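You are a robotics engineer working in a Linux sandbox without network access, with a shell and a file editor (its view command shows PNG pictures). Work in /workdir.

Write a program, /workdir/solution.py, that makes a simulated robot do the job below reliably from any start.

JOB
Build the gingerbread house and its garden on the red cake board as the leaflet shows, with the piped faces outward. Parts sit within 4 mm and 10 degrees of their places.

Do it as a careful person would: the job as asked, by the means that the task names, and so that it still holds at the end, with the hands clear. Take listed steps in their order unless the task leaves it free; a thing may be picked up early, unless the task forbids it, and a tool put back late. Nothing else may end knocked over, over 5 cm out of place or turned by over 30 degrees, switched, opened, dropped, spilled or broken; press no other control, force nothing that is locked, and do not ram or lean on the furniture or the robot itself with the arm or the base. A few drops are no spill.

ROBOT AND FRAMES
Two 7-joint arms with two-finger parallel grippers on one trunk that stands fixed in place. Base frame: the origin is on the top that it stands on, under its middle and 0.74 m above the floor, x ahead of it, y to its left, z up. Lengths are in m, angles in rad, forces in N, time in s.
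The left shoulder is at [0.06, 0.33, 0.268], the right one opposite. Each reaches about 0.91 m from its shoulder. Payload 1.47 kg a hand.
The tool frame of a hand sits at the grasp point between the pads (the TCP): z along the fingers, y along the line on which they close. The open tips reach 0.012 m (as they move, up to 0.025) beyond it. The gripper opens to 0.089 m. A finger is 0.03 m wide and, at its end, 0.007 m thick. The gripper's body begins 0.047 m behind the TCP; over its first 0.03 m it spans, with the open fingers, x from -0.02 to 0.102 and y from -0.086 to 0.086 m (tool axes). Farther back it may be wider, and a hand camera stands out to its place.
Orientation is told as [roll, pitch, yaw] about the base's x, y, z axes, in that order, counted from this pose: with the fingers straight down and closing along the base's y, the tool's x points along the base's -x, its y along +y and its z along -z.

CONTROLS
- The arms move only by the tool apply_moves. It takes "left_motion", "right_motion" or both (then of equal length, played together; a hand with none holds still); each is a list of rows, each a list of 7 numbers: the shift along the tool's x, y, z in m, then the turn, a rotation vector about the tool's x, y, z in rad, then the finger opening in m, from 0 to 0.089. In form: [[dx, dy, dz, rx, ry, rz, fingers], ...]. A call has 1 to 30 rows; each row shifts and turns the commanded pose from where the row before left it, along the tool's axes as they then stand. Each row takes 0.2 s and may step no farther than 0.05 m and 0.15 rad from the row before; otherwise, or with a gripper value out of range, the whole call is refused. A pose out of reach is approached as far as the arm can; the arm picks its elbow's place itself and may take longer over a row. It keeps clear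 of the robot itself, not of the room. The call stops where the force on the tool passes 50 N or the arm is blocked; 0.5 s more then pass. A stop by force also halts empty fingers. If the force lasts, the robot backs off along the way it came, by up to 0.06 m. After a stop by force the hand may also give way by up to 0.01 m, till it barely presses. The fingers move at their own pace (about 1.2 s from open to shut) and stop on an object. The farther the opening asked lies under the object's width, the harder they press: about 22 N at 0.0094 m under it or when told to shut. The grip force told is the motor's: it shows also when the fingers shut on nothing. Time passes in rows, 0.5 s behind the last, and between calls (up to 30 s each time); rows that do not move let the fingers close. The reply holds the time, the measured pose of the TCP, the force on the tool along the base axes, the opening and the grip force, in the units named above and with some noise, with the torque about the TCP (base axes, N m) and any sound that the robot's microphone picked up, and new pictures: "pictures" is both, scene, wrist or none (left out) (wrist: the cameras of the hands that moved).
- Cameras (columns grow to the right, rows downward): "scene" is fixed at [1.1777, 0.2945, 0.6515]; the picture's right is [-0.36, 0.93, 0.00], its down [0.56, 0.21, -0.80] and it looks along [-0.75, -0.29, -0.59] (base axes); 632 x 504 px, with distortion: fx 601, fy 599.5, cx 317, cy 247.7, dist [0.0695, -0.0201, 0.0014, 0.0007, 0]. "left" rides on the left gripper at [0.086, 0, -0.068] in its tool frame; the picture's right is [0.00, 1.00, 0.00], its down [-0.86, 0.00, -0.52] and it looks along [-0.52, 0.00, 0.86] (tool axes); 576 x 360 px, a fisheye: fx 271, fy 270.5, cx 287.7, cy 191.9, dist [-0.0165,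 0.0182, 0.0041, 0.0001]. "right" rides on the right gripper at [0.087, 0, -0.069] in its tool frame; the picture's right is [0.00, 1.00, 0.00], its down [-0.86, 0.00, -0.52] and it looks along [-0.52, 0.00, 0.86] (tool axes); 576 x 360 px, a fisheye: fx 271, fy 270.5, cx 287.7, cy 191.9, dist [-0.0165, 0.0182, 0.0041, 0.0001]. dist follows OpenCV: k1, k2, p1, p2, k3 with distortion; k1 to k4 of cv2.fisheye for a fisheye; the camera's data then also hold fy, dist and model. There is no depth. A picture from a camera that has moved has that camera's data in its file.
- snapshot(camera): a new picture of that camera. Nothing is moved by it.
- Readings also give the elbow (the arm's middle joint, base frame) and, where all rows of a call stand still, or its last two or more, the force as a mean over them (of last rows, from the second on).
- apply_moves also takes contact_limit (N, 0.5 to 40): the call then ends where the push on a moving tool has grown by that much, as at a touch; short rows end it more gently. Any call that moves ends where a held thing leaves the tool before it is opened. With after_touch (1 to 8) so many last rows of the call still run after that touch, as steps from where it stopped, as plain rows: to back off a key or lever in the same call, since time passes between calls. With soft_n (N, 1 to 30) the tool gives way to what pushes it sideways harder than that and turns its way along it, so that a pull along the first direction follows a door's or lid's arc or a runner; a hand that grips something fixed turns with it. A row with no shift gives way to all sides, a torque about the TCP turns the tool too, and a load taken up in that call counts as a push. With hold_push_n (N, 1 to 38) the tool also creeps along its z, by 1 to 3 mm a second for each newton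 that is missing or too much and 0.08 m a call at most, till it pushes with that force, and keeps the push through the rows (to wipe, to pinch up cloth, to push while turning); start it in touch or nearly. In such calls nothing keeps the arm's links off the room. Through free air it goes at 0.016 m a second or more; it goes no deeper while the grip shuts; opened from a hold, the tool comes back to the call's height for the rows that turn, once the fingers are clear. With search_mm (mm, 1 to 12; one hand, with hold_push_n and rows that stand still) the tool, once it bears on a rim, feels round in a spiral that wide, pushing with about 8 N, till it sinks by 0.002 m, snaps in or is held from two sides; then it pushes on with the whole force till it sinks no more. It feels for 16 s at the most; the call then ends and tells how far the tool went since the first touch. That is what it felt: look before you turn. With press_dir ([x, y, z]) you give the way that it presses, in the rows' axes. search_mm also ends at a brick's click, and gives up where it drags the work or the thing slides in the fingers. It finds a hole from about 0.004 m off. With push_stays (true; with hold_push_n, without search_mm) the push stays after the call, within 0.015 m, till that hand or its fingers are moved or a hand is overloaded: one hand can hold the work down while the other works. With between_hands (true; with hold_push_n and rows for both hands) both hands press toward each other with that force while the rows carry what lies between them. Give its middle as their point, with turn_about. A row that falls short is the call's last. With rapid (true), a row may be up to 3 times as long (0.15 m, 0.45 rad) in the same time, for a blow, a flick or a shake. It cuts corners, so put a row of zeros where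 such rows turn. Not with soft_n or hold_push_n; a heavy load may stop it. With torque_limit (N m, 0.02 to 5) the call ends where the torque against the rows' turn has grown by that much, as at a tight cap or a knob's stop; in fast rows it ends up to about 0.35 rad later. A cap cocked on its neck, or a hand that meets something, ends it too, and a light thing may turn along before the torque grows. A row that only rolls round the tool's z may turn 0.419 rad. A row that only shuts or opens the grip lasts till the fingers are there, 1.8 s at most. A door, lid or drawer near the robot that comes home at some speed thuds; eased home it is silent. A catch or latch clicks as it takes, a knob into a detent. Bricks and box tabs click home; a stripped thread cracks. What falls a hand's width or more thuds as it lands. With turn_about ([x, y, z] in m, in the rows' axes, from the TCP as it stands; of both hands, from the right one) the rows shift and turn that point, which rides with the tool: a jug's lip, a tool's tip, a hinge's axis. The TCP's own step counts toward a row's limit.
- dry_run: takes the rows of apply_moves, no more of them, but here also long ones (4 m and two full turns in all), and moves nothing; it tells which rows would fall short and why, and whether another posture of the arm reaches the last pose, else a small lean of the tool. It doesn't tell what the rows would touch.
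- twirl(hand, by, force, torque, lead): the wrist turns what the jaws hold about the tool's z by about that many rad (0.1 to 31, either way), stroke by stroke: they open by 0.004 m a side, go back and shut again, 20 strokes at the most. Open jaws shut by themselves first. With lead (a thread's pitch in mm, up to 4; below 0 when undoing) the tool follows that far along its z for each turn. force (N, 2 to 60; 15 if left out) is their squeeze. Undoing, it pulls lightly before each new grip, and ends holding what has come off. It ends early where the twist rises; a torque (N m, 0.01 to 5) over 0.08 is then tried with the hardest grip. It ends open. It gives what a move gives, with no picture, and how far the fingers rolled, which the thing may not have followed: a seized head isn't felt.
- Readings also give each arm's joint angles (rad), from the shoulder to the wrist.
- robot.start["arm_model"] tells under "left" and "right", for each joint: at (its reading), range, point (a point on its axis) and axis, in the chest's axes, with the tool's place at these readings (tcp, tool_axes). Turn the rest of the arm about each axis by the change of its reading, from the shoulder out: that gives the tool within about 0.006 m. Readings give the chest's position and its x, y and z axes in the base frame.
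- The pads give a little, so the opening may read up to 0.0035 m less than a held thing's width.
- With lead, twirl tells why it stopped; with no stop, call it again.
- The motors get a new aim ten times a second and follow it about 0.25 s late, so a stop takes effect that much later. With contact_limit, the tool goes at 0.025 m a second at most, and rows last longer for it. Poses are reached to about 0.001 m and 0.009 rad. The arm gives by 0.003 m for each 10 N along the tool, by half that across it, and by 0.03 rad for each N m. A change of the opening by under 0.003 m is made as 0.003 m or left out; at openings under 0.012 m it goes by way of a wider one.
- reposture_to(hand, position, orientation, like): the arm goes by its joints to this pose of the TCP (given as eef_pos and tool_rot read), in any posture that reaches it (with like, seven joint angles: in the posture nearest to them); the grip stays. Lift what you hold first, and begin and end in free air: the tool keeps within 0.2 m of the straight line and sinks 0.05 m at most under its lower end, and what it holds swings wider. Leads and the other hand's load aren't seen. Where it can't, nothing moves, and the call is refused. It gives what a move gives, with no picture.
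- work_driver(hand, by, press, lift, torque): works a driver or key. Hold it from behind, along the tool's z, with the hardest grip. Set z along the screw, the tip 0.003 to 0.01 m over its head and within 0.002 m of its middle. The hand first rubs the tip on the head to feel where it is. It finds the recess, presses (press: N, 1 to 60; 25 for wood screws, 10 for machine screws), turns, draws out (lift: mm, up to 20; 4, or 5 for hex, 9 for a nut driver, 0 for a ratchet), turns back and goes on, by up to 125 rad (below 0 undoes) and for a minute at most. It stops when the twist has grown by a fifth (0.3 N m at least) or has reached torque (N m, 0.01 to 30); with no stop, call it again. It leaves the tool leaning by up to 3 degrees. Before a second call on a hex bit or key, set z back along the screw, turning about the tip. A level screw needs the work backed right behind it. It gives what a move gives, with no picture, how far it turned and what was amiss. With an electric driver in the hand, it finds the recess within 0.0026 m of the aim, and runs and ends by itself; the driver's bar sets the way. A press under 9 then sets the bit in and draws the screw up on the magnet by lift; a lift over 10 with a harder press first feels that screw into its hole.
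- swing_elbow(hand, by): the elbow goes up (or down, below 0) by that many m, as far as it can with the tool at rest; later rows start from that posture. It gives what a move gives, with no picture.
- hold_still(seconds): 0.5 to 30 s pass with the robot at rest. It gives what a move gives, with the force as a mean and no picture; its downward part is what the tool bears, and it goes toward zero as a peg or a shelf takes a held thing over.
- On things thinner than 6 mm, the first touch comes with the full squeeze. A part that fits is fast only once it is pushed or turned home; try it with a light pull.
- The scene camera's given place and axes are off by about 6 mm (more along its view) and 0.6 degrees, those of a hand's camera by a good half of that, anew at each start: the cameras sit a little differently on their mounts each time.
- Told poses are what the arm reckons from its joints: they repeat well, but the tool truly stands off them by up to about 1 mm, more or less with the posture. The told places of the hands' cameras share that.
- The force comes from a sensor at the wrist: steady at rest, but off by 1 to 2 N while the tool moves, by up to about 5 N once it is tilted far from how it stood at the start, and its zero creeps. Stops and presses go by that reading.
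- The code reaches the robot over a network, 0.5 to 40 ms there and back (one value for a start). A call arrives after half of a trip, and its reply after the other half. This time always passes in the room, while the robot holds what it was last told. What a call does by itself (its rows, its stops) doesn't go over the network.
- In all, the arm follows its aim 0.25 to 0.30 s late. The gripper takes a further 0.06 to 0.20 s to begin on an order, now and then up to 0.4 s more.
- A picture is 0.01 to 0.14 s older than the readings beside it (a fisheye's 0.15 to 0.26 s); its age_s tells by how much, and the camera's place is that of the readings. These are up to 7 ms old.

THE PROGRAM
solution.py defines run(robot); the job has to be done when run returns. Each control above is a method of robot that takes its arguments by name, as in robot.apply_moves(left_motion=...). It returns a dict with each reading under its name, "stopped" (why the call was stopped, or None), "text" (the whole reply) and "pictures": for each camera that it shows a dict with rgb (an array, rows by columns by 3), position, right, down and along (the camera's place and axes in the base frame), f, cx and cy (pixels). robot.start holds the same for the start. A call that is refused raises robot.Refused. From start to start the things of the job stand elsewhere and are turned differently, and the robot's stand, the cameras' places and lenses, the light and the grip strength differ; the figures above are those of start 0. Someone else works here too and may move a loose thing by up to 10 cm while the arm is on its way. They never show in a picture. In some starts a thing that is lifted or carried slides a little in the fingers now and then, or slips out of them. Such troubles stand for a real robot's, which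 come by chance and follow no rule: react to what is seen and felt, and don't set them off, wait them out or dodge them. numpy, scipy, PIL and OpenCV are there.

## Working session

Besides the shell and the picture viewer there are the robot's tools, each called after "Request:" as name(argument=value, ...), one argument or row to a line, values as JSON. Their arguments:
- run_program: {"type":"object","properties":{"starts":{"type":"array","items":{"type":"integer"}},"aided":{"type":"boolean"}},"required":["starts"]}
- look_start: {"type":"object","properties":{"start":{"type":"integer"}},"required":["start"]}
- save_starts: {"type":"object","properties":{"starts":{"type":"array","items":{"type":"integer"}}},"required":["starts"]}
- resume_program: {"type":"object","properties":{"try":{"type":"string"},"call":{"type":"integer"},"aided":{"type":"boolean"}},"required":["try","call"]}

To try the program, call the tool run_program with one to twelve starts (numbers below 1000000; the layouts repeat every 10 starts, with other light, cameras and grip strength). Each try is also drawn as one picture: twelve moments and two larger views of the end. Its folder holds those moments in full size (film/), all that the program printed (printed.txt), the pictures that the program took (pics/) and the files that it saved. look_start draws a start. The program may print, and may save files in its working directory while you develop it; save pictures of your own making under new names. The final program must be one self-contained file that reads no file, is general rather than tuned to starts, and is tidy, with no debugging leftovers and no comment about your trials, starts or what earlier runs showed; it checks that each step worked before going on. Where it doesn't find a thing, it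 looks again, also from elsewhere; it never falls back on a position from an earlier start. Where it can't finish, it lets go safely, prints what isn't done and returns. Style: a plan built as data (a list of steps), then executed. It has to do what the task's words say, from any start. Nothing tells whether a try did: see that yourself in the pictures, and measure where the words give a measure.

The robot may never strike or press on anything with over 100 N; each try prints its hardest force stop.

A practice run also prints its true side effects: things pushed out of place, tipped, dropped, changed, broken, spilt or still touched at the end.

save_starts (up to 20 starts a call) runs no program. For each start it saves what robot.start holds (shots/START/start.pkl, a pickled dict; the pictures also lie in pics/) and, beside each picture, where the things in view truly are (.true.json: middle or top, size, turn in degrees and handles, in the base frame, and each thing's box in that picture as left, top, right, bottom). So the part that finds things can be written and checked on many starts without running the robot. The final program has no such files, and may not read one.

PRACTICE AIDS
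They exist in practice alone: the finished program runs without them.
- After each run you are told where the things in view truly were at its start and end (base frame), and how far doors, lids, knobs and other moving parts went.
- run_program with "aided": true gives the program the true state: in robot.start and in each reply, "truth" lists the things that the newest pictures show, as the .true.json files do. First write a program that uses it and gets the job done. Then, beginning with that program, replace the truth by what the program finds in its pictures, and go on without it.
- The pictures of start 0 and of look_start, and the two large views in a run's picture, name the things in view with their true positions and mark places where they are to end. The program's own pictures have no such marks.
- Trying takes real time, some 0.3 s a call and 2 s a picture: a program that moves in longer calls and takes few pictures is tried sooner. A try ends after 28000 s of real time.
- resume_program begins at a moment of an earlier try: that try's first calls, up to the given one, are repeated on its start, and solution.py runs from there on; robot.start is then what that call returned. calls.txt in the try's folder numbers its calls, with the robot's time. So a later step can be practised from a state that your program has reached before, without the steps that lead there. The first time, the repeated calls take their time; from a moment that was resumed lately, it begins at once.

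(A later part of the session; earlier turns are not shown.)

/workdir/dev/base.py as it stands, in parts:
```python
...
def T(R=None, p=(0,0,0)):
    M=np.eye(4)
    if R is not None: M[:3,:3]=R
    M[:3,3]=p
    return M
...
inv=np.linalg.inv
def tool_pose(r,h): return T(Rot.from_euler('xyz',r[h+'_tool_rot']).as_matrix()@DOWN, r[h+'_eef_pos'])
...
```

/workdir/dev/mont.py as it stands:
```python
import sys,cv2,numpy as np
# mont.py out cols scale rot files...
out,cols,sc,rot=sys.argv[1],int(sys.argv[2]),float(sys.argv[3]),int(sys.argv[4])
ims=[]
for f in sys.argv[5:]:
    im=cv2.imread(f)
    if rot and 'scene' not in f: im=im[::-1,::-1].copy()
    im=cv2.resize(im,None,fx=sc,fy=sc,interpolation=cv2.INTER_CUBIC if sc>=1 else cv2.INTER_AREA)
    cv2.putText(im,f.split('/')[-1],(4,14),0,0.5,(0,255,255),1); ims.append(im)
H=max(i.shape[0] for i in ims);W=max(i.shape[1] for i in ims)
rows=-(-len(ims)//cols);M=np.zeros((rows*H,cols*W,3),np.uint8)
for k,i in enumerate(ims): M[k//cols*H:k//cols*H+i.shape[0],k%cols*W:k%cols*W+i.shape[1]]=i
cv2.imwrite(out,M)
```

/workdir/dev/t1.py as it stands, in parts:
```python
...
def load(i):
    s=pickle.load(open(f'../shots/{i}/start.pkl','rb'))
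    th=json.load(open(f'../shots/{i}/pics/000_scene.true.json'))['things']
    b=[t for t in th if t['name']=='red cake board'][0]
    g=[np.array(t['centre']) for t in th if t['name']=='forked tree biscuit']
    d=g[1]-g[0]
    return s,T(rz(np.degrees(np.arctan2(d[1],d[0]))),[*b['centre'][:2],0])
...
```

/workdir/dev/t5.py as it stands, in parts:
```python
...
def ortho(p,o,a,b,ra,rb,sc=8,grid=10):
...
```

```bash
cd /workdir; cut -c1-900 runs/005_start0/printed.txt | head -22
```

```text
left t 3.0 err [ 0.6  0.3 -0.6] [-0.11  0.   -0.28] q [2.358, -0.36, -1.944, 1.772, -0.353, 1.255, -1.855] F [-0.3, -0.5, 0.4] w 0.0888 0.0
{'stopped': None, 'text': 'left hand would fall short: row 1, 2, 3 (row 1: joint 7 at its end (1 is at the shoulder); short by 0.0 m and 1.257 rad; no clear posture reaches the last pose from here)', 'left hand would fall short': 'row 1, 2, 3 (row 1: joint 7 at its end (1 is at the shoulder); short by 0.0 m and 1.257 rad; no clear posture reaches the last pose from here)', 'truth': [{'name': 'red cake board', 'centre': [0.458, 0.094, 0.02], 'size': [0.28, 0.22, 0.02], 'yaw': 45.0, 'tilt': 0, 'foot_top_z': [0.01, 0.03]}, {'name': 'gingerbread gable', 'centre': [0.217, 0.004, 0.058], 'size': [0.137, 0.007, 0.095], 'yaw': 45.0, 'tilt': 0, 'foot_top_z': [0.01, 0.105]}, {'name': 'gingerbread gable', 'centre': [0.552, 0.334, 0.058], 'size': [0.137, 0.007, 0.095], 'yaw': 45.0, 'tilt': 0, 'foot_top_z': [0.01, 0.105]}, {'name': 'gingerbread roof panel', 'centre': [0.262, -0.042, 0.043], 'size': [
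{'stopped': None, 'text': 'every row is in reach', 'every row is in reach': '', 'truth': [{'name': 'red cake board', 'centre': [0.458, 0.094, 0.02], 'size': [0.28, 0.22, 0.02], 'yaw': 45.0, 'tilt': 0, 'foot_top_z': [0.01, 0.03]}, {'name': 'gingerbread gable', 'centre': [0.217, 0.004, 0.058], 'size': [0.137, 0.007, 0.095], 'yaw': 45.0, 'tilt': 0, 'foot_top_z': [0.01, 0.105]}, {'name': 'gingerbread gable', 'centre': [0.552, 0.334, 0.058], 'size': [0.137, 0.007, 0.095], 'yaw': 45.0, 'tilt': 0, 'foot_top_z': [0.01, 0.105]}, {'name': 'gingerbread roof panel', 'centre': [0.262, -0.042, 0.043], 'size': [0.115, 0.007, 0.066], 'yaw': 45.0, 'tilt': 0, 'foot_top_z': [0.01, 0.076]}, {'name': 'gingerbread roof panel', 'centre': [0.597, 0.288, 0.043], 'size': [0.115, 0.007, 0.066], 'yaw': 45.0, 'tilt': 0, 'foot_top_z': [0.01, 0.076]}, {'name': 'gingerbread side panel', 'centre': [0.329, -0.067, 0.036]
right t 7.8 err [-0.1 -0.3  0.5] [-0.07 -0.02  0.27] q [1.871, -0.342, -1.093, 2.243, -1.538, 0.176, -1.848] F [4.1, 2.8, 4.4] w 0.0888 0.0
left t 9.9 err [-0.6 -0.4 -0.2] [-0.11 -0.11 -0.16] q [2.363, -0.365, -1.948, 1.768, -0.358, 1.255, -1.854] F [0.1, -0.1, -0.3] w 0.06 0.1
left t 11.9 err [ 0.3  0.5 -0.1] [0.4  0.12 0.3 ] q [2.344, -0.36, -1.934, 1.78, -0.349, 1.243, -1.869] F [0.4, -0.1, -0.1] w 0.0299 0.1
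left t 14.0 err [0.4 0.4 0. ] [-0.11 -0.11 -0.16] q [2.356, -0.361, -1.943, 1.773, -0.356, 1.253, -1.855] F [0.4, -0.3, -0.4] w 0.0 17.7
left t 18.2 err [-0.   0.  -0.4] [-0.29  0.11  0.23] q [2.564, -0.25, -2.222, 1.777, -0.204, 1.22, -0.398] F [0.2, -0.3, -0.1] w 0.0 18.3
right t 21.0 err [-0.  -0.2 -0.1] [-0.03 -0.02 -0.26] q [0.782, 0.232, -0.096, 1.808, -2.257, -0.117, -0.913] F [4.2, 3.3, 4.3] w 0.0888 0.0
left t 25.3 err [0.4 0.5 0. ] [ 0.29  0.11 -0.2 ] q [2.656, -0.23, -2.323, 1.773, -0.182, 1.22, 1.162] F [0.1, -0.2, -0.2] w 0.0 18.3
right t 28.5 err [-0.   0.7  0.3] [-0.08 -0.02 -0.29] q [1.208, -1.023, -0.353, 2.772, -0.942, 0.442, -2.398] F [4.0, 3.2, 4.4] w 0.0888 0.1
left t 31.0 err [-0.2 -0.4 -1. ] [-0.    0.23  0.03] q [2.944, -0.927, -2.403, 0.897, -0.574, 1.482, 1.136] F [0.3, -0.3, -0.2] w 0.0299 0.1
left t 34.2 err [-0.8 -0.1  1.2] [-0.06 -0.11  0.15] q [2.871, -1.016, -2.398, 1.112, -0.651, 1.237, 1.201] F [0.2, -0.2, -0.1] w 0.0299 0.1
left t 36.2 err [0.3 0.4 0.3] [-0.06 -0.11  0.15] q [2.873, -1.018, -2.398, 1.105, -0.651, 1.241, 1.197] F [0.1, -0.2, 0.0] w 0.0071 21.8
left t 38.6 err [ 0.3  0.  -0.1] [ 0.17 -0.12 -0.37] q [2.946, -0.942, -2.388, 0.876, -0.59, 1.497, 1.145] F [0.3, -0.2, -0.2] w 0.0069 21.8
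left t 41.7 err [-0.3  0.9  0.8] [-0.    0.11  0.11] q [2.26, -0.482, -1.744, 1.696, -0.482, 1.377, -0.202] F [0.4, -0.2, -0.1] w 0.0069 22.1
right t 45.1 err [ 0.2 -0.4 -0.8] [ 0.09 -0.13  0.12] q [0.812, 0.286, -0.094, 1.744, -2.508, -0.103, -0.635] F [3.9, 2.8, 4.5] w 0.0888 0.0
right t 47.8 err [-0.2  0.7 -1.4] [-0.    0.17  0.22] q [1.079, 0.538, -1.14, 1.487, -2.653, -1.433, -0.065] F [0.2, 0.4, -0.4] w 0.0888 0.1
left t 49.5 err [-0.6 -0.2  0.1] [ 0.29 -0.17  0.11] q [2.517, -0.656, -2.002, 1.943, -0.716, 1.021, 0.051] F [0.1, 0.1, 0.0] w 0.0069 22.1
STOPPED stopped in row 4 (left hand): the force on the tool changed by as much as was asked; the commanded pose now lies on the row's line, as far along as the tool got
left t 51.0 err [ 0.6 -0.3 -5.5] [0.11 0.   0.11] q [2.525, -0.674, -2.016, 1.944, -0.731, 1.007, 0.058] F [0.4, -0.4, 0.6] w 0.0069 21.7
3.5605406761169434 {'stopped': "stopped in row 4 (left hand): the force on the tool changed by as much as was asked; the commanded pose now lies on the row's line, as far along as the tool got", 'time_s': 51.0, 'left_eef_pos': [0.5507, 0.1428, 0.1015], 'left_tool_rot': [-0.002, 0.0, 2.346], 'left_contact_force': [0.4, -0.4, 0.6], 'left_wrist_torque': [0.03, 0.07, 0.0], 'left_width': 0.0069, 'left_grip_force': 21.7, 'left_joint angles': [2.525, -0.674, -2.016, 1.944, -0.731, 1.007, 0.058], 'left_elbow': [0.251, 0.407, 0.4831], "left joints allow a turn about the tool's z of": [3.316, -3.316], 'stopped in row 4 (left hand)': "the force on the tool changed by as much as was asked; the commanded pose now lies on the row's line, as far along as the tool got", 'pictures': {}}
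```

```bash
cd /workdir; cut -c1-120 runs/005_start0/printed.txt | tail -22 | grep -v STOP; ls runs/005_start0/pics/*png | tr '\n' ' ' | sed 's/runs.005_start0.pics.//g'; F=($(ls runs/005_start0/pics/*_right.png)); G=($(ls runs/005_start0/pics/*_left.png)); python3 dev/mont.py v/a.png 3 1.1 1 ${F[1]} ${F[3]} ${F[4]} ${F[5]} ${F[6]} ${F[8]} ${F[12]} ${G[9]} ${G[12]}
```

```text
left t 52.8 err [-0.4 -1.  -0.3] [ 0.17 -0.11  0.11] q [2.512, -0.661, -1.998, 1.941, -0.717, 1.023, 0.051] F [0.6, -0.2
left t 55.5 err [-0.3  0.2 -5.9] [-0.06  0.4  -0.35] q [2.513, -0.672, -2.007, 1.953, -0.731, 0.997, 0.066] F [0.3, -0.2
5.424873352050781 {'stopped': "stopped in row 11 (left hand): the force on the tool changed by as much as was asked; the
[0.3, -0.1, 0.3] [0.5497, 0.1431, 0.1019]
left t 57.3 err [-0.6 -0.4  0.6] [-0.29 -0.17  0.17] q [2.51, -0.668, -1.993, 1.937, -0.716, 1.028, 0.047] F [0.4, 0.2, 
left t 59.9 err [ 0.1  0.5 -5.7] [ 0.06 -0.11  0.11] q [2.522, -0.677, -2.009, 1.946, -0.737, 1.011, 0.063] F [0.1, 0.2,
6.076767683029175 {'stopped': "stopped in row 10 (left hand): the force on the tool changed by as much as was asked; the
[0.3, -0.1, 0.2] [0.5496, 0.1435, 0.1018]
left t 61.7 err [-0.7 -0.9  0. ] [0.06 0.   0.11] q [2.506, -0.667, -1.991, 1.943, -0.724, 1.023, 0.052] F [0.3, -0.2, -
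left t 66.0 err [-0.5 -0.5 -5.6] [0.06 0.   0.11] q [2.517, -0.679, -2.007, 1.946, -0.74, 1.011, 0.063] F [0.3, -0.4, 0.
7.855733156204224 {'stopped': "stopped in row 19 (left hand): the force on the tool changed by as much as was asked; the
[0.3, -0.4, 0.5] [0.5501, 0.1437, 0.1016]
left t 67.9 err [-0.2 -0.5 -0.3] [-0.23 -0.11 -0.29] q [2.508, -0.67, -1.99, 1.937, -0.721, 1.03, 0.058] F [0.4, -0.1, 0
[0.3, 0.1, -0.3] [0.5499, 0.143, 0.1101] [0.005, -0.002, 2.355]
[0.4, 0.0, -0.3] [0.55, 0.143, 0.1101] [0.005, -0.002, 2.355]
[0.3, 0.0, -0.2] [0.55, 0.143, 0.1101] [0.005, -0.002, 2.355]
left t 71.7 err [-0.1  0.2 -0.1] [0.17 0.11 0.17] q [2.506, -0.667, -1.988, 1.944, -0.728, 1.023, 0.058] F [0.4, 0.2, -0
left t 72.5 err [0.1 0.2 0.1] [0.17 0.11 0.17] q [2.506, -0.667, -1.988, 1.943, -0.728, 1.023, 0.058] F [0.4, 0.1, -0.1]
left t 73.5 err [ 0.3 -0.2  0.3] [-0.29 -0.06  0.23] q [2.508, -0.674, -1.99, 1.936, -0.723, 1.031, 0.051] F [0.1, 0.0, 
000_left.png 000_right.png 000_scene.png 006_right.png 007_left.png 009_right.png 010_left.png 012_right.png 013_left.png 016_right.png 017_left.png 019_right.png 020_left.png 023_right.png 024_left.png 026_right.png 027_left.png 030_right.png 031_left.png 035_right.png 036_left.png 038_right.png 039_left.png 041_right.png 042_left.png 046_right.png 047_left.png 
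```

View /workdir/v/a.png

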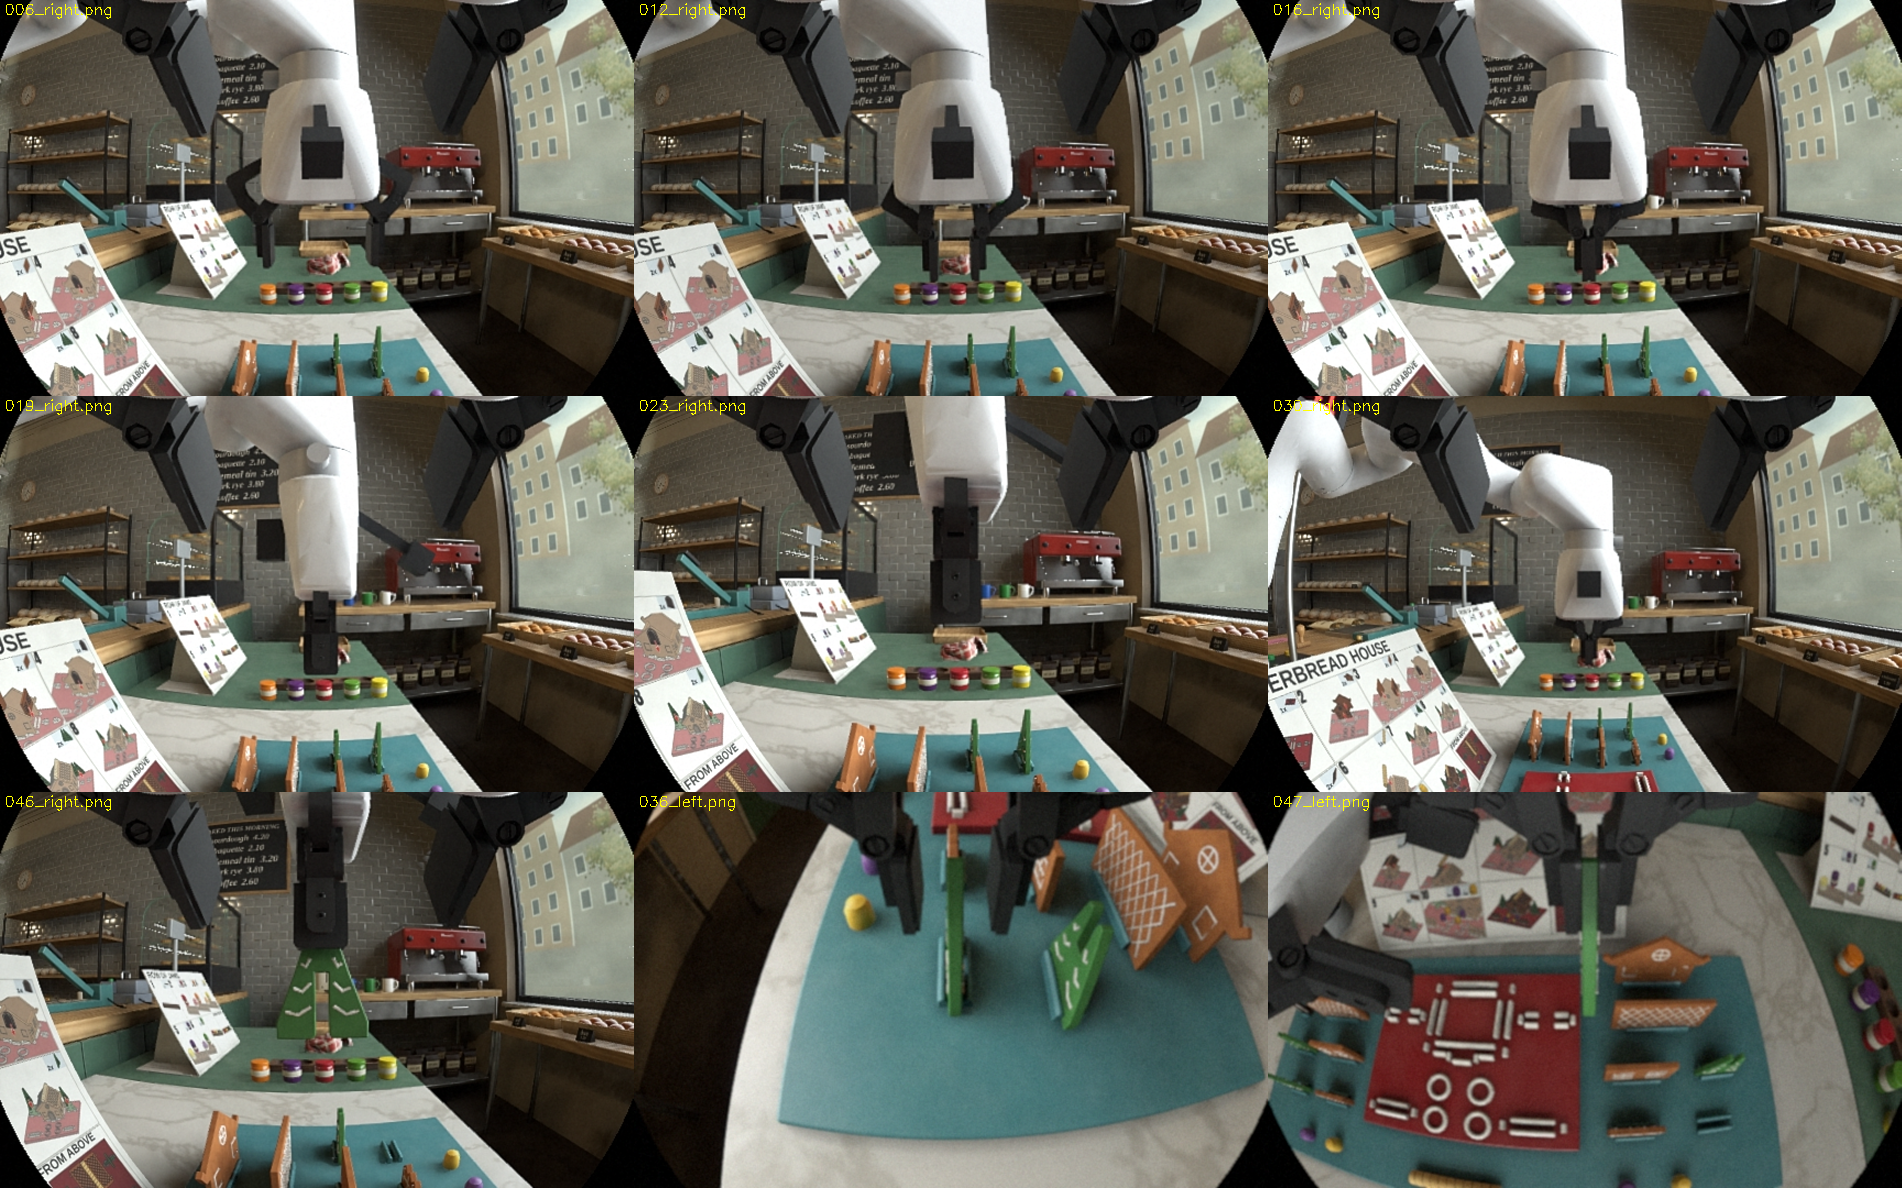

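```bash
cd /workdir/dev; cat > t6.py <<'EOF'
import t5
from t5 import *
log=pickle.load(open('../runs/005_start0/log.pkl','rb'))
ms=[r for t,c,r in log if t=='m'];ps=[r['pictures'][c] for t,c,r in log if t!='m' and c=='right']
X=(1,0,0);Y=(0,1,0);Z=(0,0,-1)
def O(i,o,a,ra,rb,sc,g=10):
    t5.B=tool_pose(ms[i],'left');im=ortho(ps[i],o,a,Z,ra,rb,sc,g)
    return (255*(im/255.)**0.6).astype(np.uint8)
a=np.hstack([O(0,(0,0,0),Y,(-95,20),(-35,180),4,20),O(3,(0,0,0),Y,(-70,70),(-35,180),4,20),O(4,(0,0,0),X,(-75,115),(-35,180),4,20)])
b=np.hstack([O(2,(0,0,0),Y,(-55,10),(-35,55),8),O(5,(0,0,0),X,(-30,30),(-35,55),8),O(11,(0,3.5,0),X,(-40,40),(-88,2),8)])
M=np.zeros((a.shape[0]+b.shape[0],a.shape[1],3),np.uint8);M[:len(a)]=a;M[len(a):,:b.shape[1]]=b
cv2.imwrite('../v/a.png',M)
EOF
python3 t6.py
```

```text
(no output)
```

View /workdir/v/a.png

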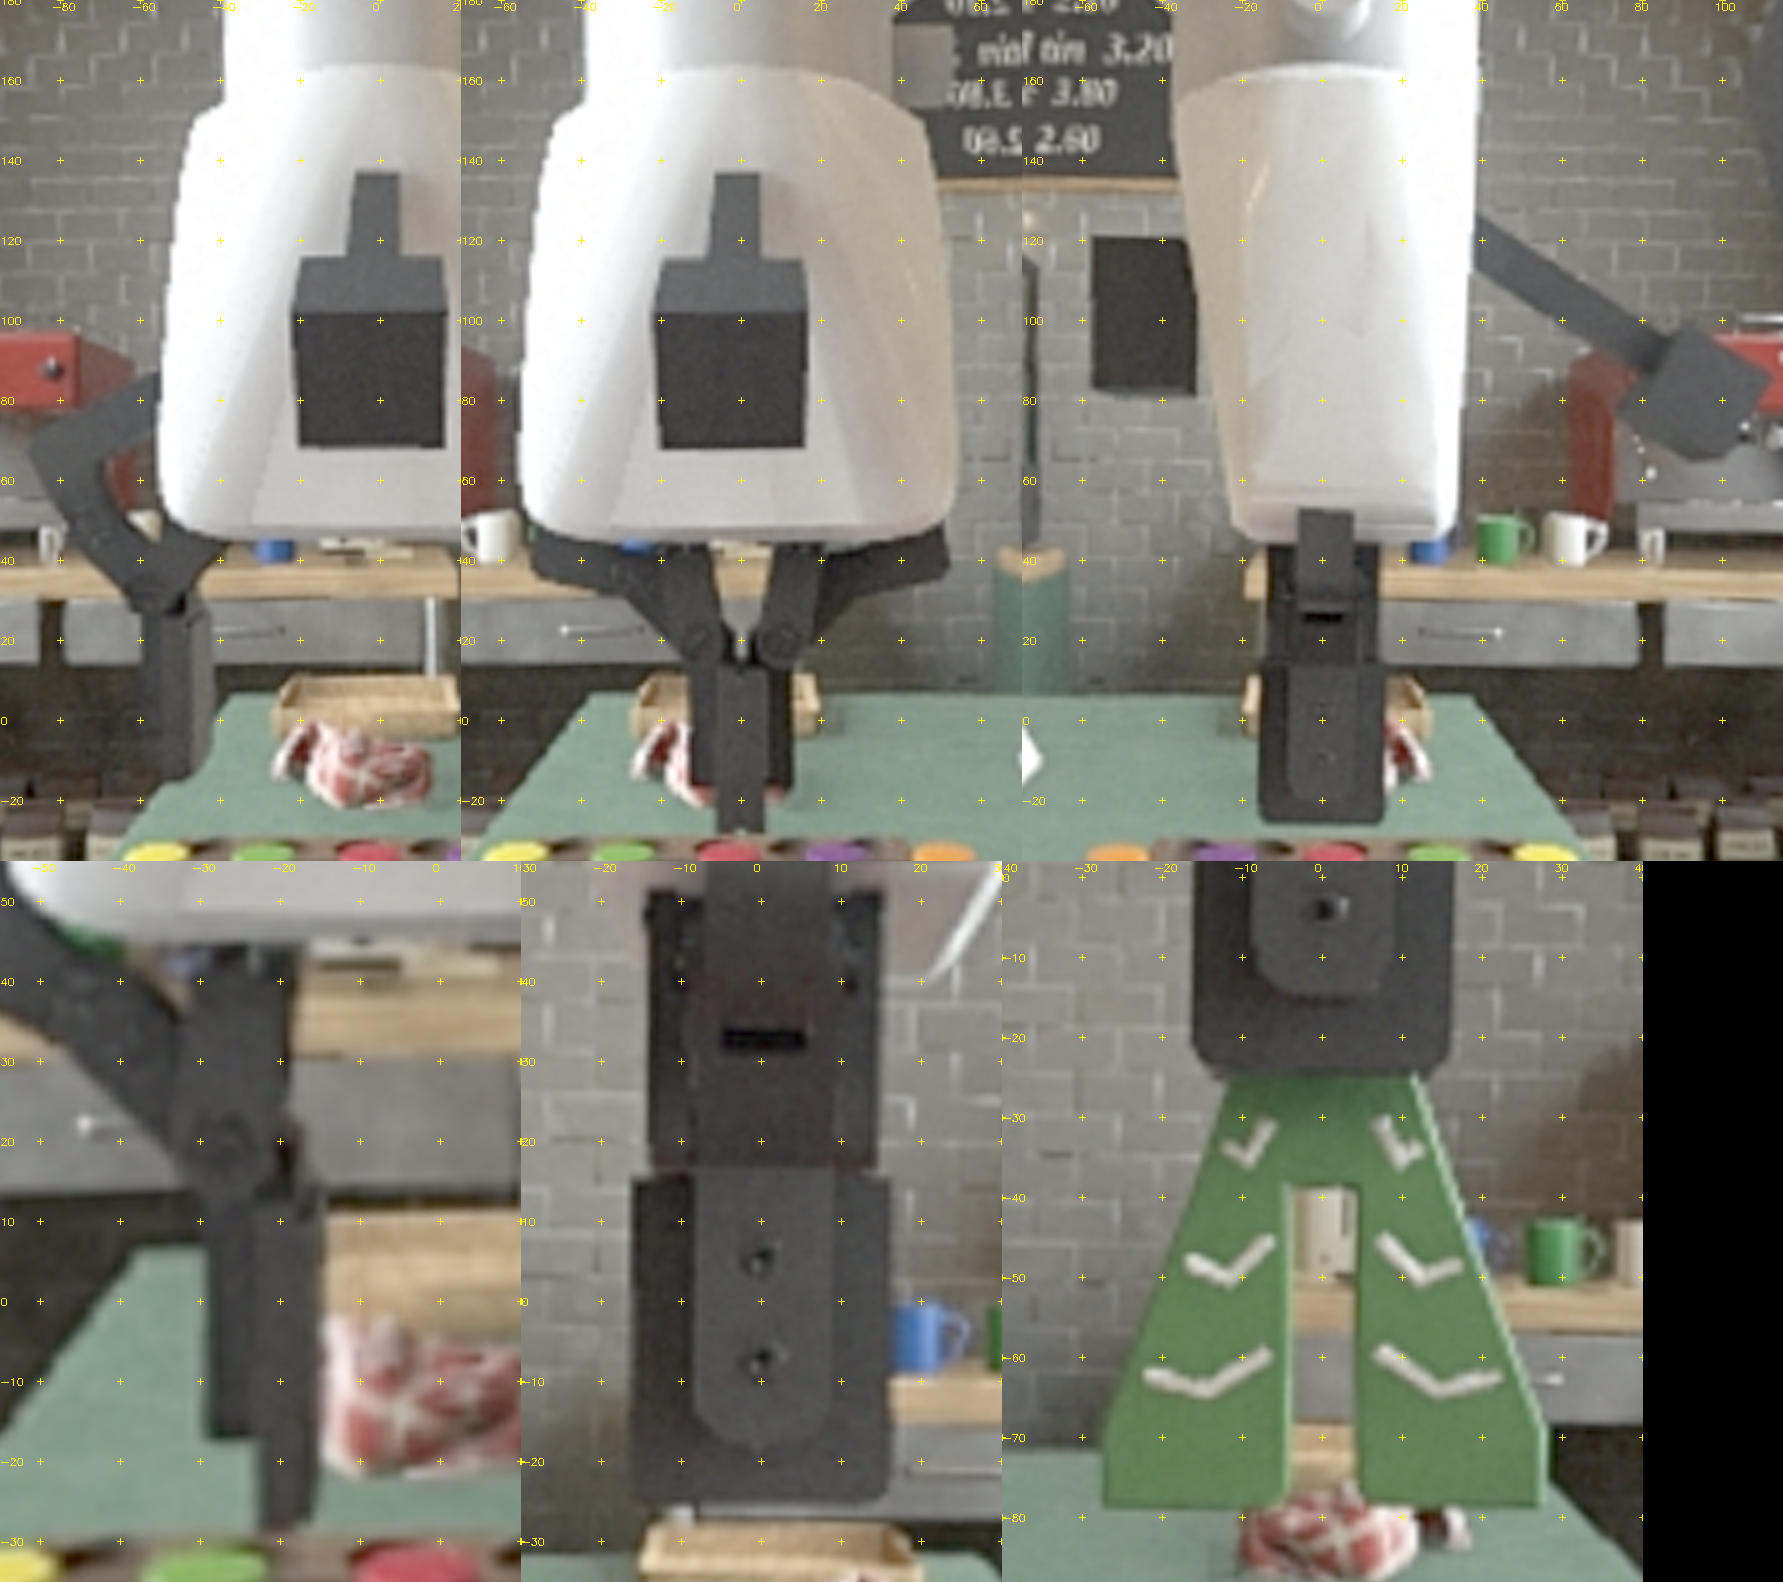

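```bash
cd /workdir/dev; cat > e4.py <<'EOF'
def run(robot):
    import os
    print(os.getcwd(),os.cpu_count(),time.time())
    h='right'
    A=tool_pose(robot.start,h);Cm=A.copy()
    def mv(d,n=1,**kw):
        nonlocal Cm
        t=time.time()
        row=[*[x/1000 for x in d[:3]],*np.radians(d[3:]).tolist(),0.089]
        r=robot.apply_moves(right_motion=[row]*n,**kw)
        for i in range(n): Cm=Cm@T(Rot.from_rotvec(row[3:6]).as_matrix(),row[:3])
        E=inv(Cm)@tool_pose(r,h)
        print(d,n,'err',np.round(E[:3,3]*1000,1),np.round(Rot.from_matrix(E[:3,:3]).as_rotvec(degrees=True),2),r['time_s'],round(time.time()-t,1))
    mv([0,0,0,0,0,0])
    mv([10,10,-20,0,0,5],3)
    for i in range(2): mv([0,0,0,0,0,0])
    for i in range(6): mv([0.2,0,0,0,0,0])
    for i in range(6): mv([-0.2,0,0,0,0,0])
    for i in range(3): mv([0,0.5,0,0,0,0])
    for i in range(6): mv([0,0,2,0,0,0])
    for i in range(3): mv([0,0,2,0,0,0],5)
    for i in range(3): mv([0,0,-10,0,0,0])
    for i in range(3): mv([0,0,2,0,0,0],3,contact_limit=3)
    for i in range(4): mv([0,0,0,0,0,0.2])
    mv([3,0,0,0,0,3],20)
    t=time.time();robot.snapshot(camera='right');print(time.time()-t)
    t=time.time();robot.snapshot(camera='right');print(time.time()-t)
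    t=time.time();robot.snapshot(camera='scene');print(time.time()-t)
    t=time.time();robot.hold_still(seconds=3);print(time.time()-t)
    t=time.time();a=np.random.rand(500,500)
    while time.time()-t<3: a@a
    mv([0,0,0,0,0,0])
    print(time.time())
EOF
cat base.py mot0.py e4.py > ../solution.py
```

```text
(no output)
```

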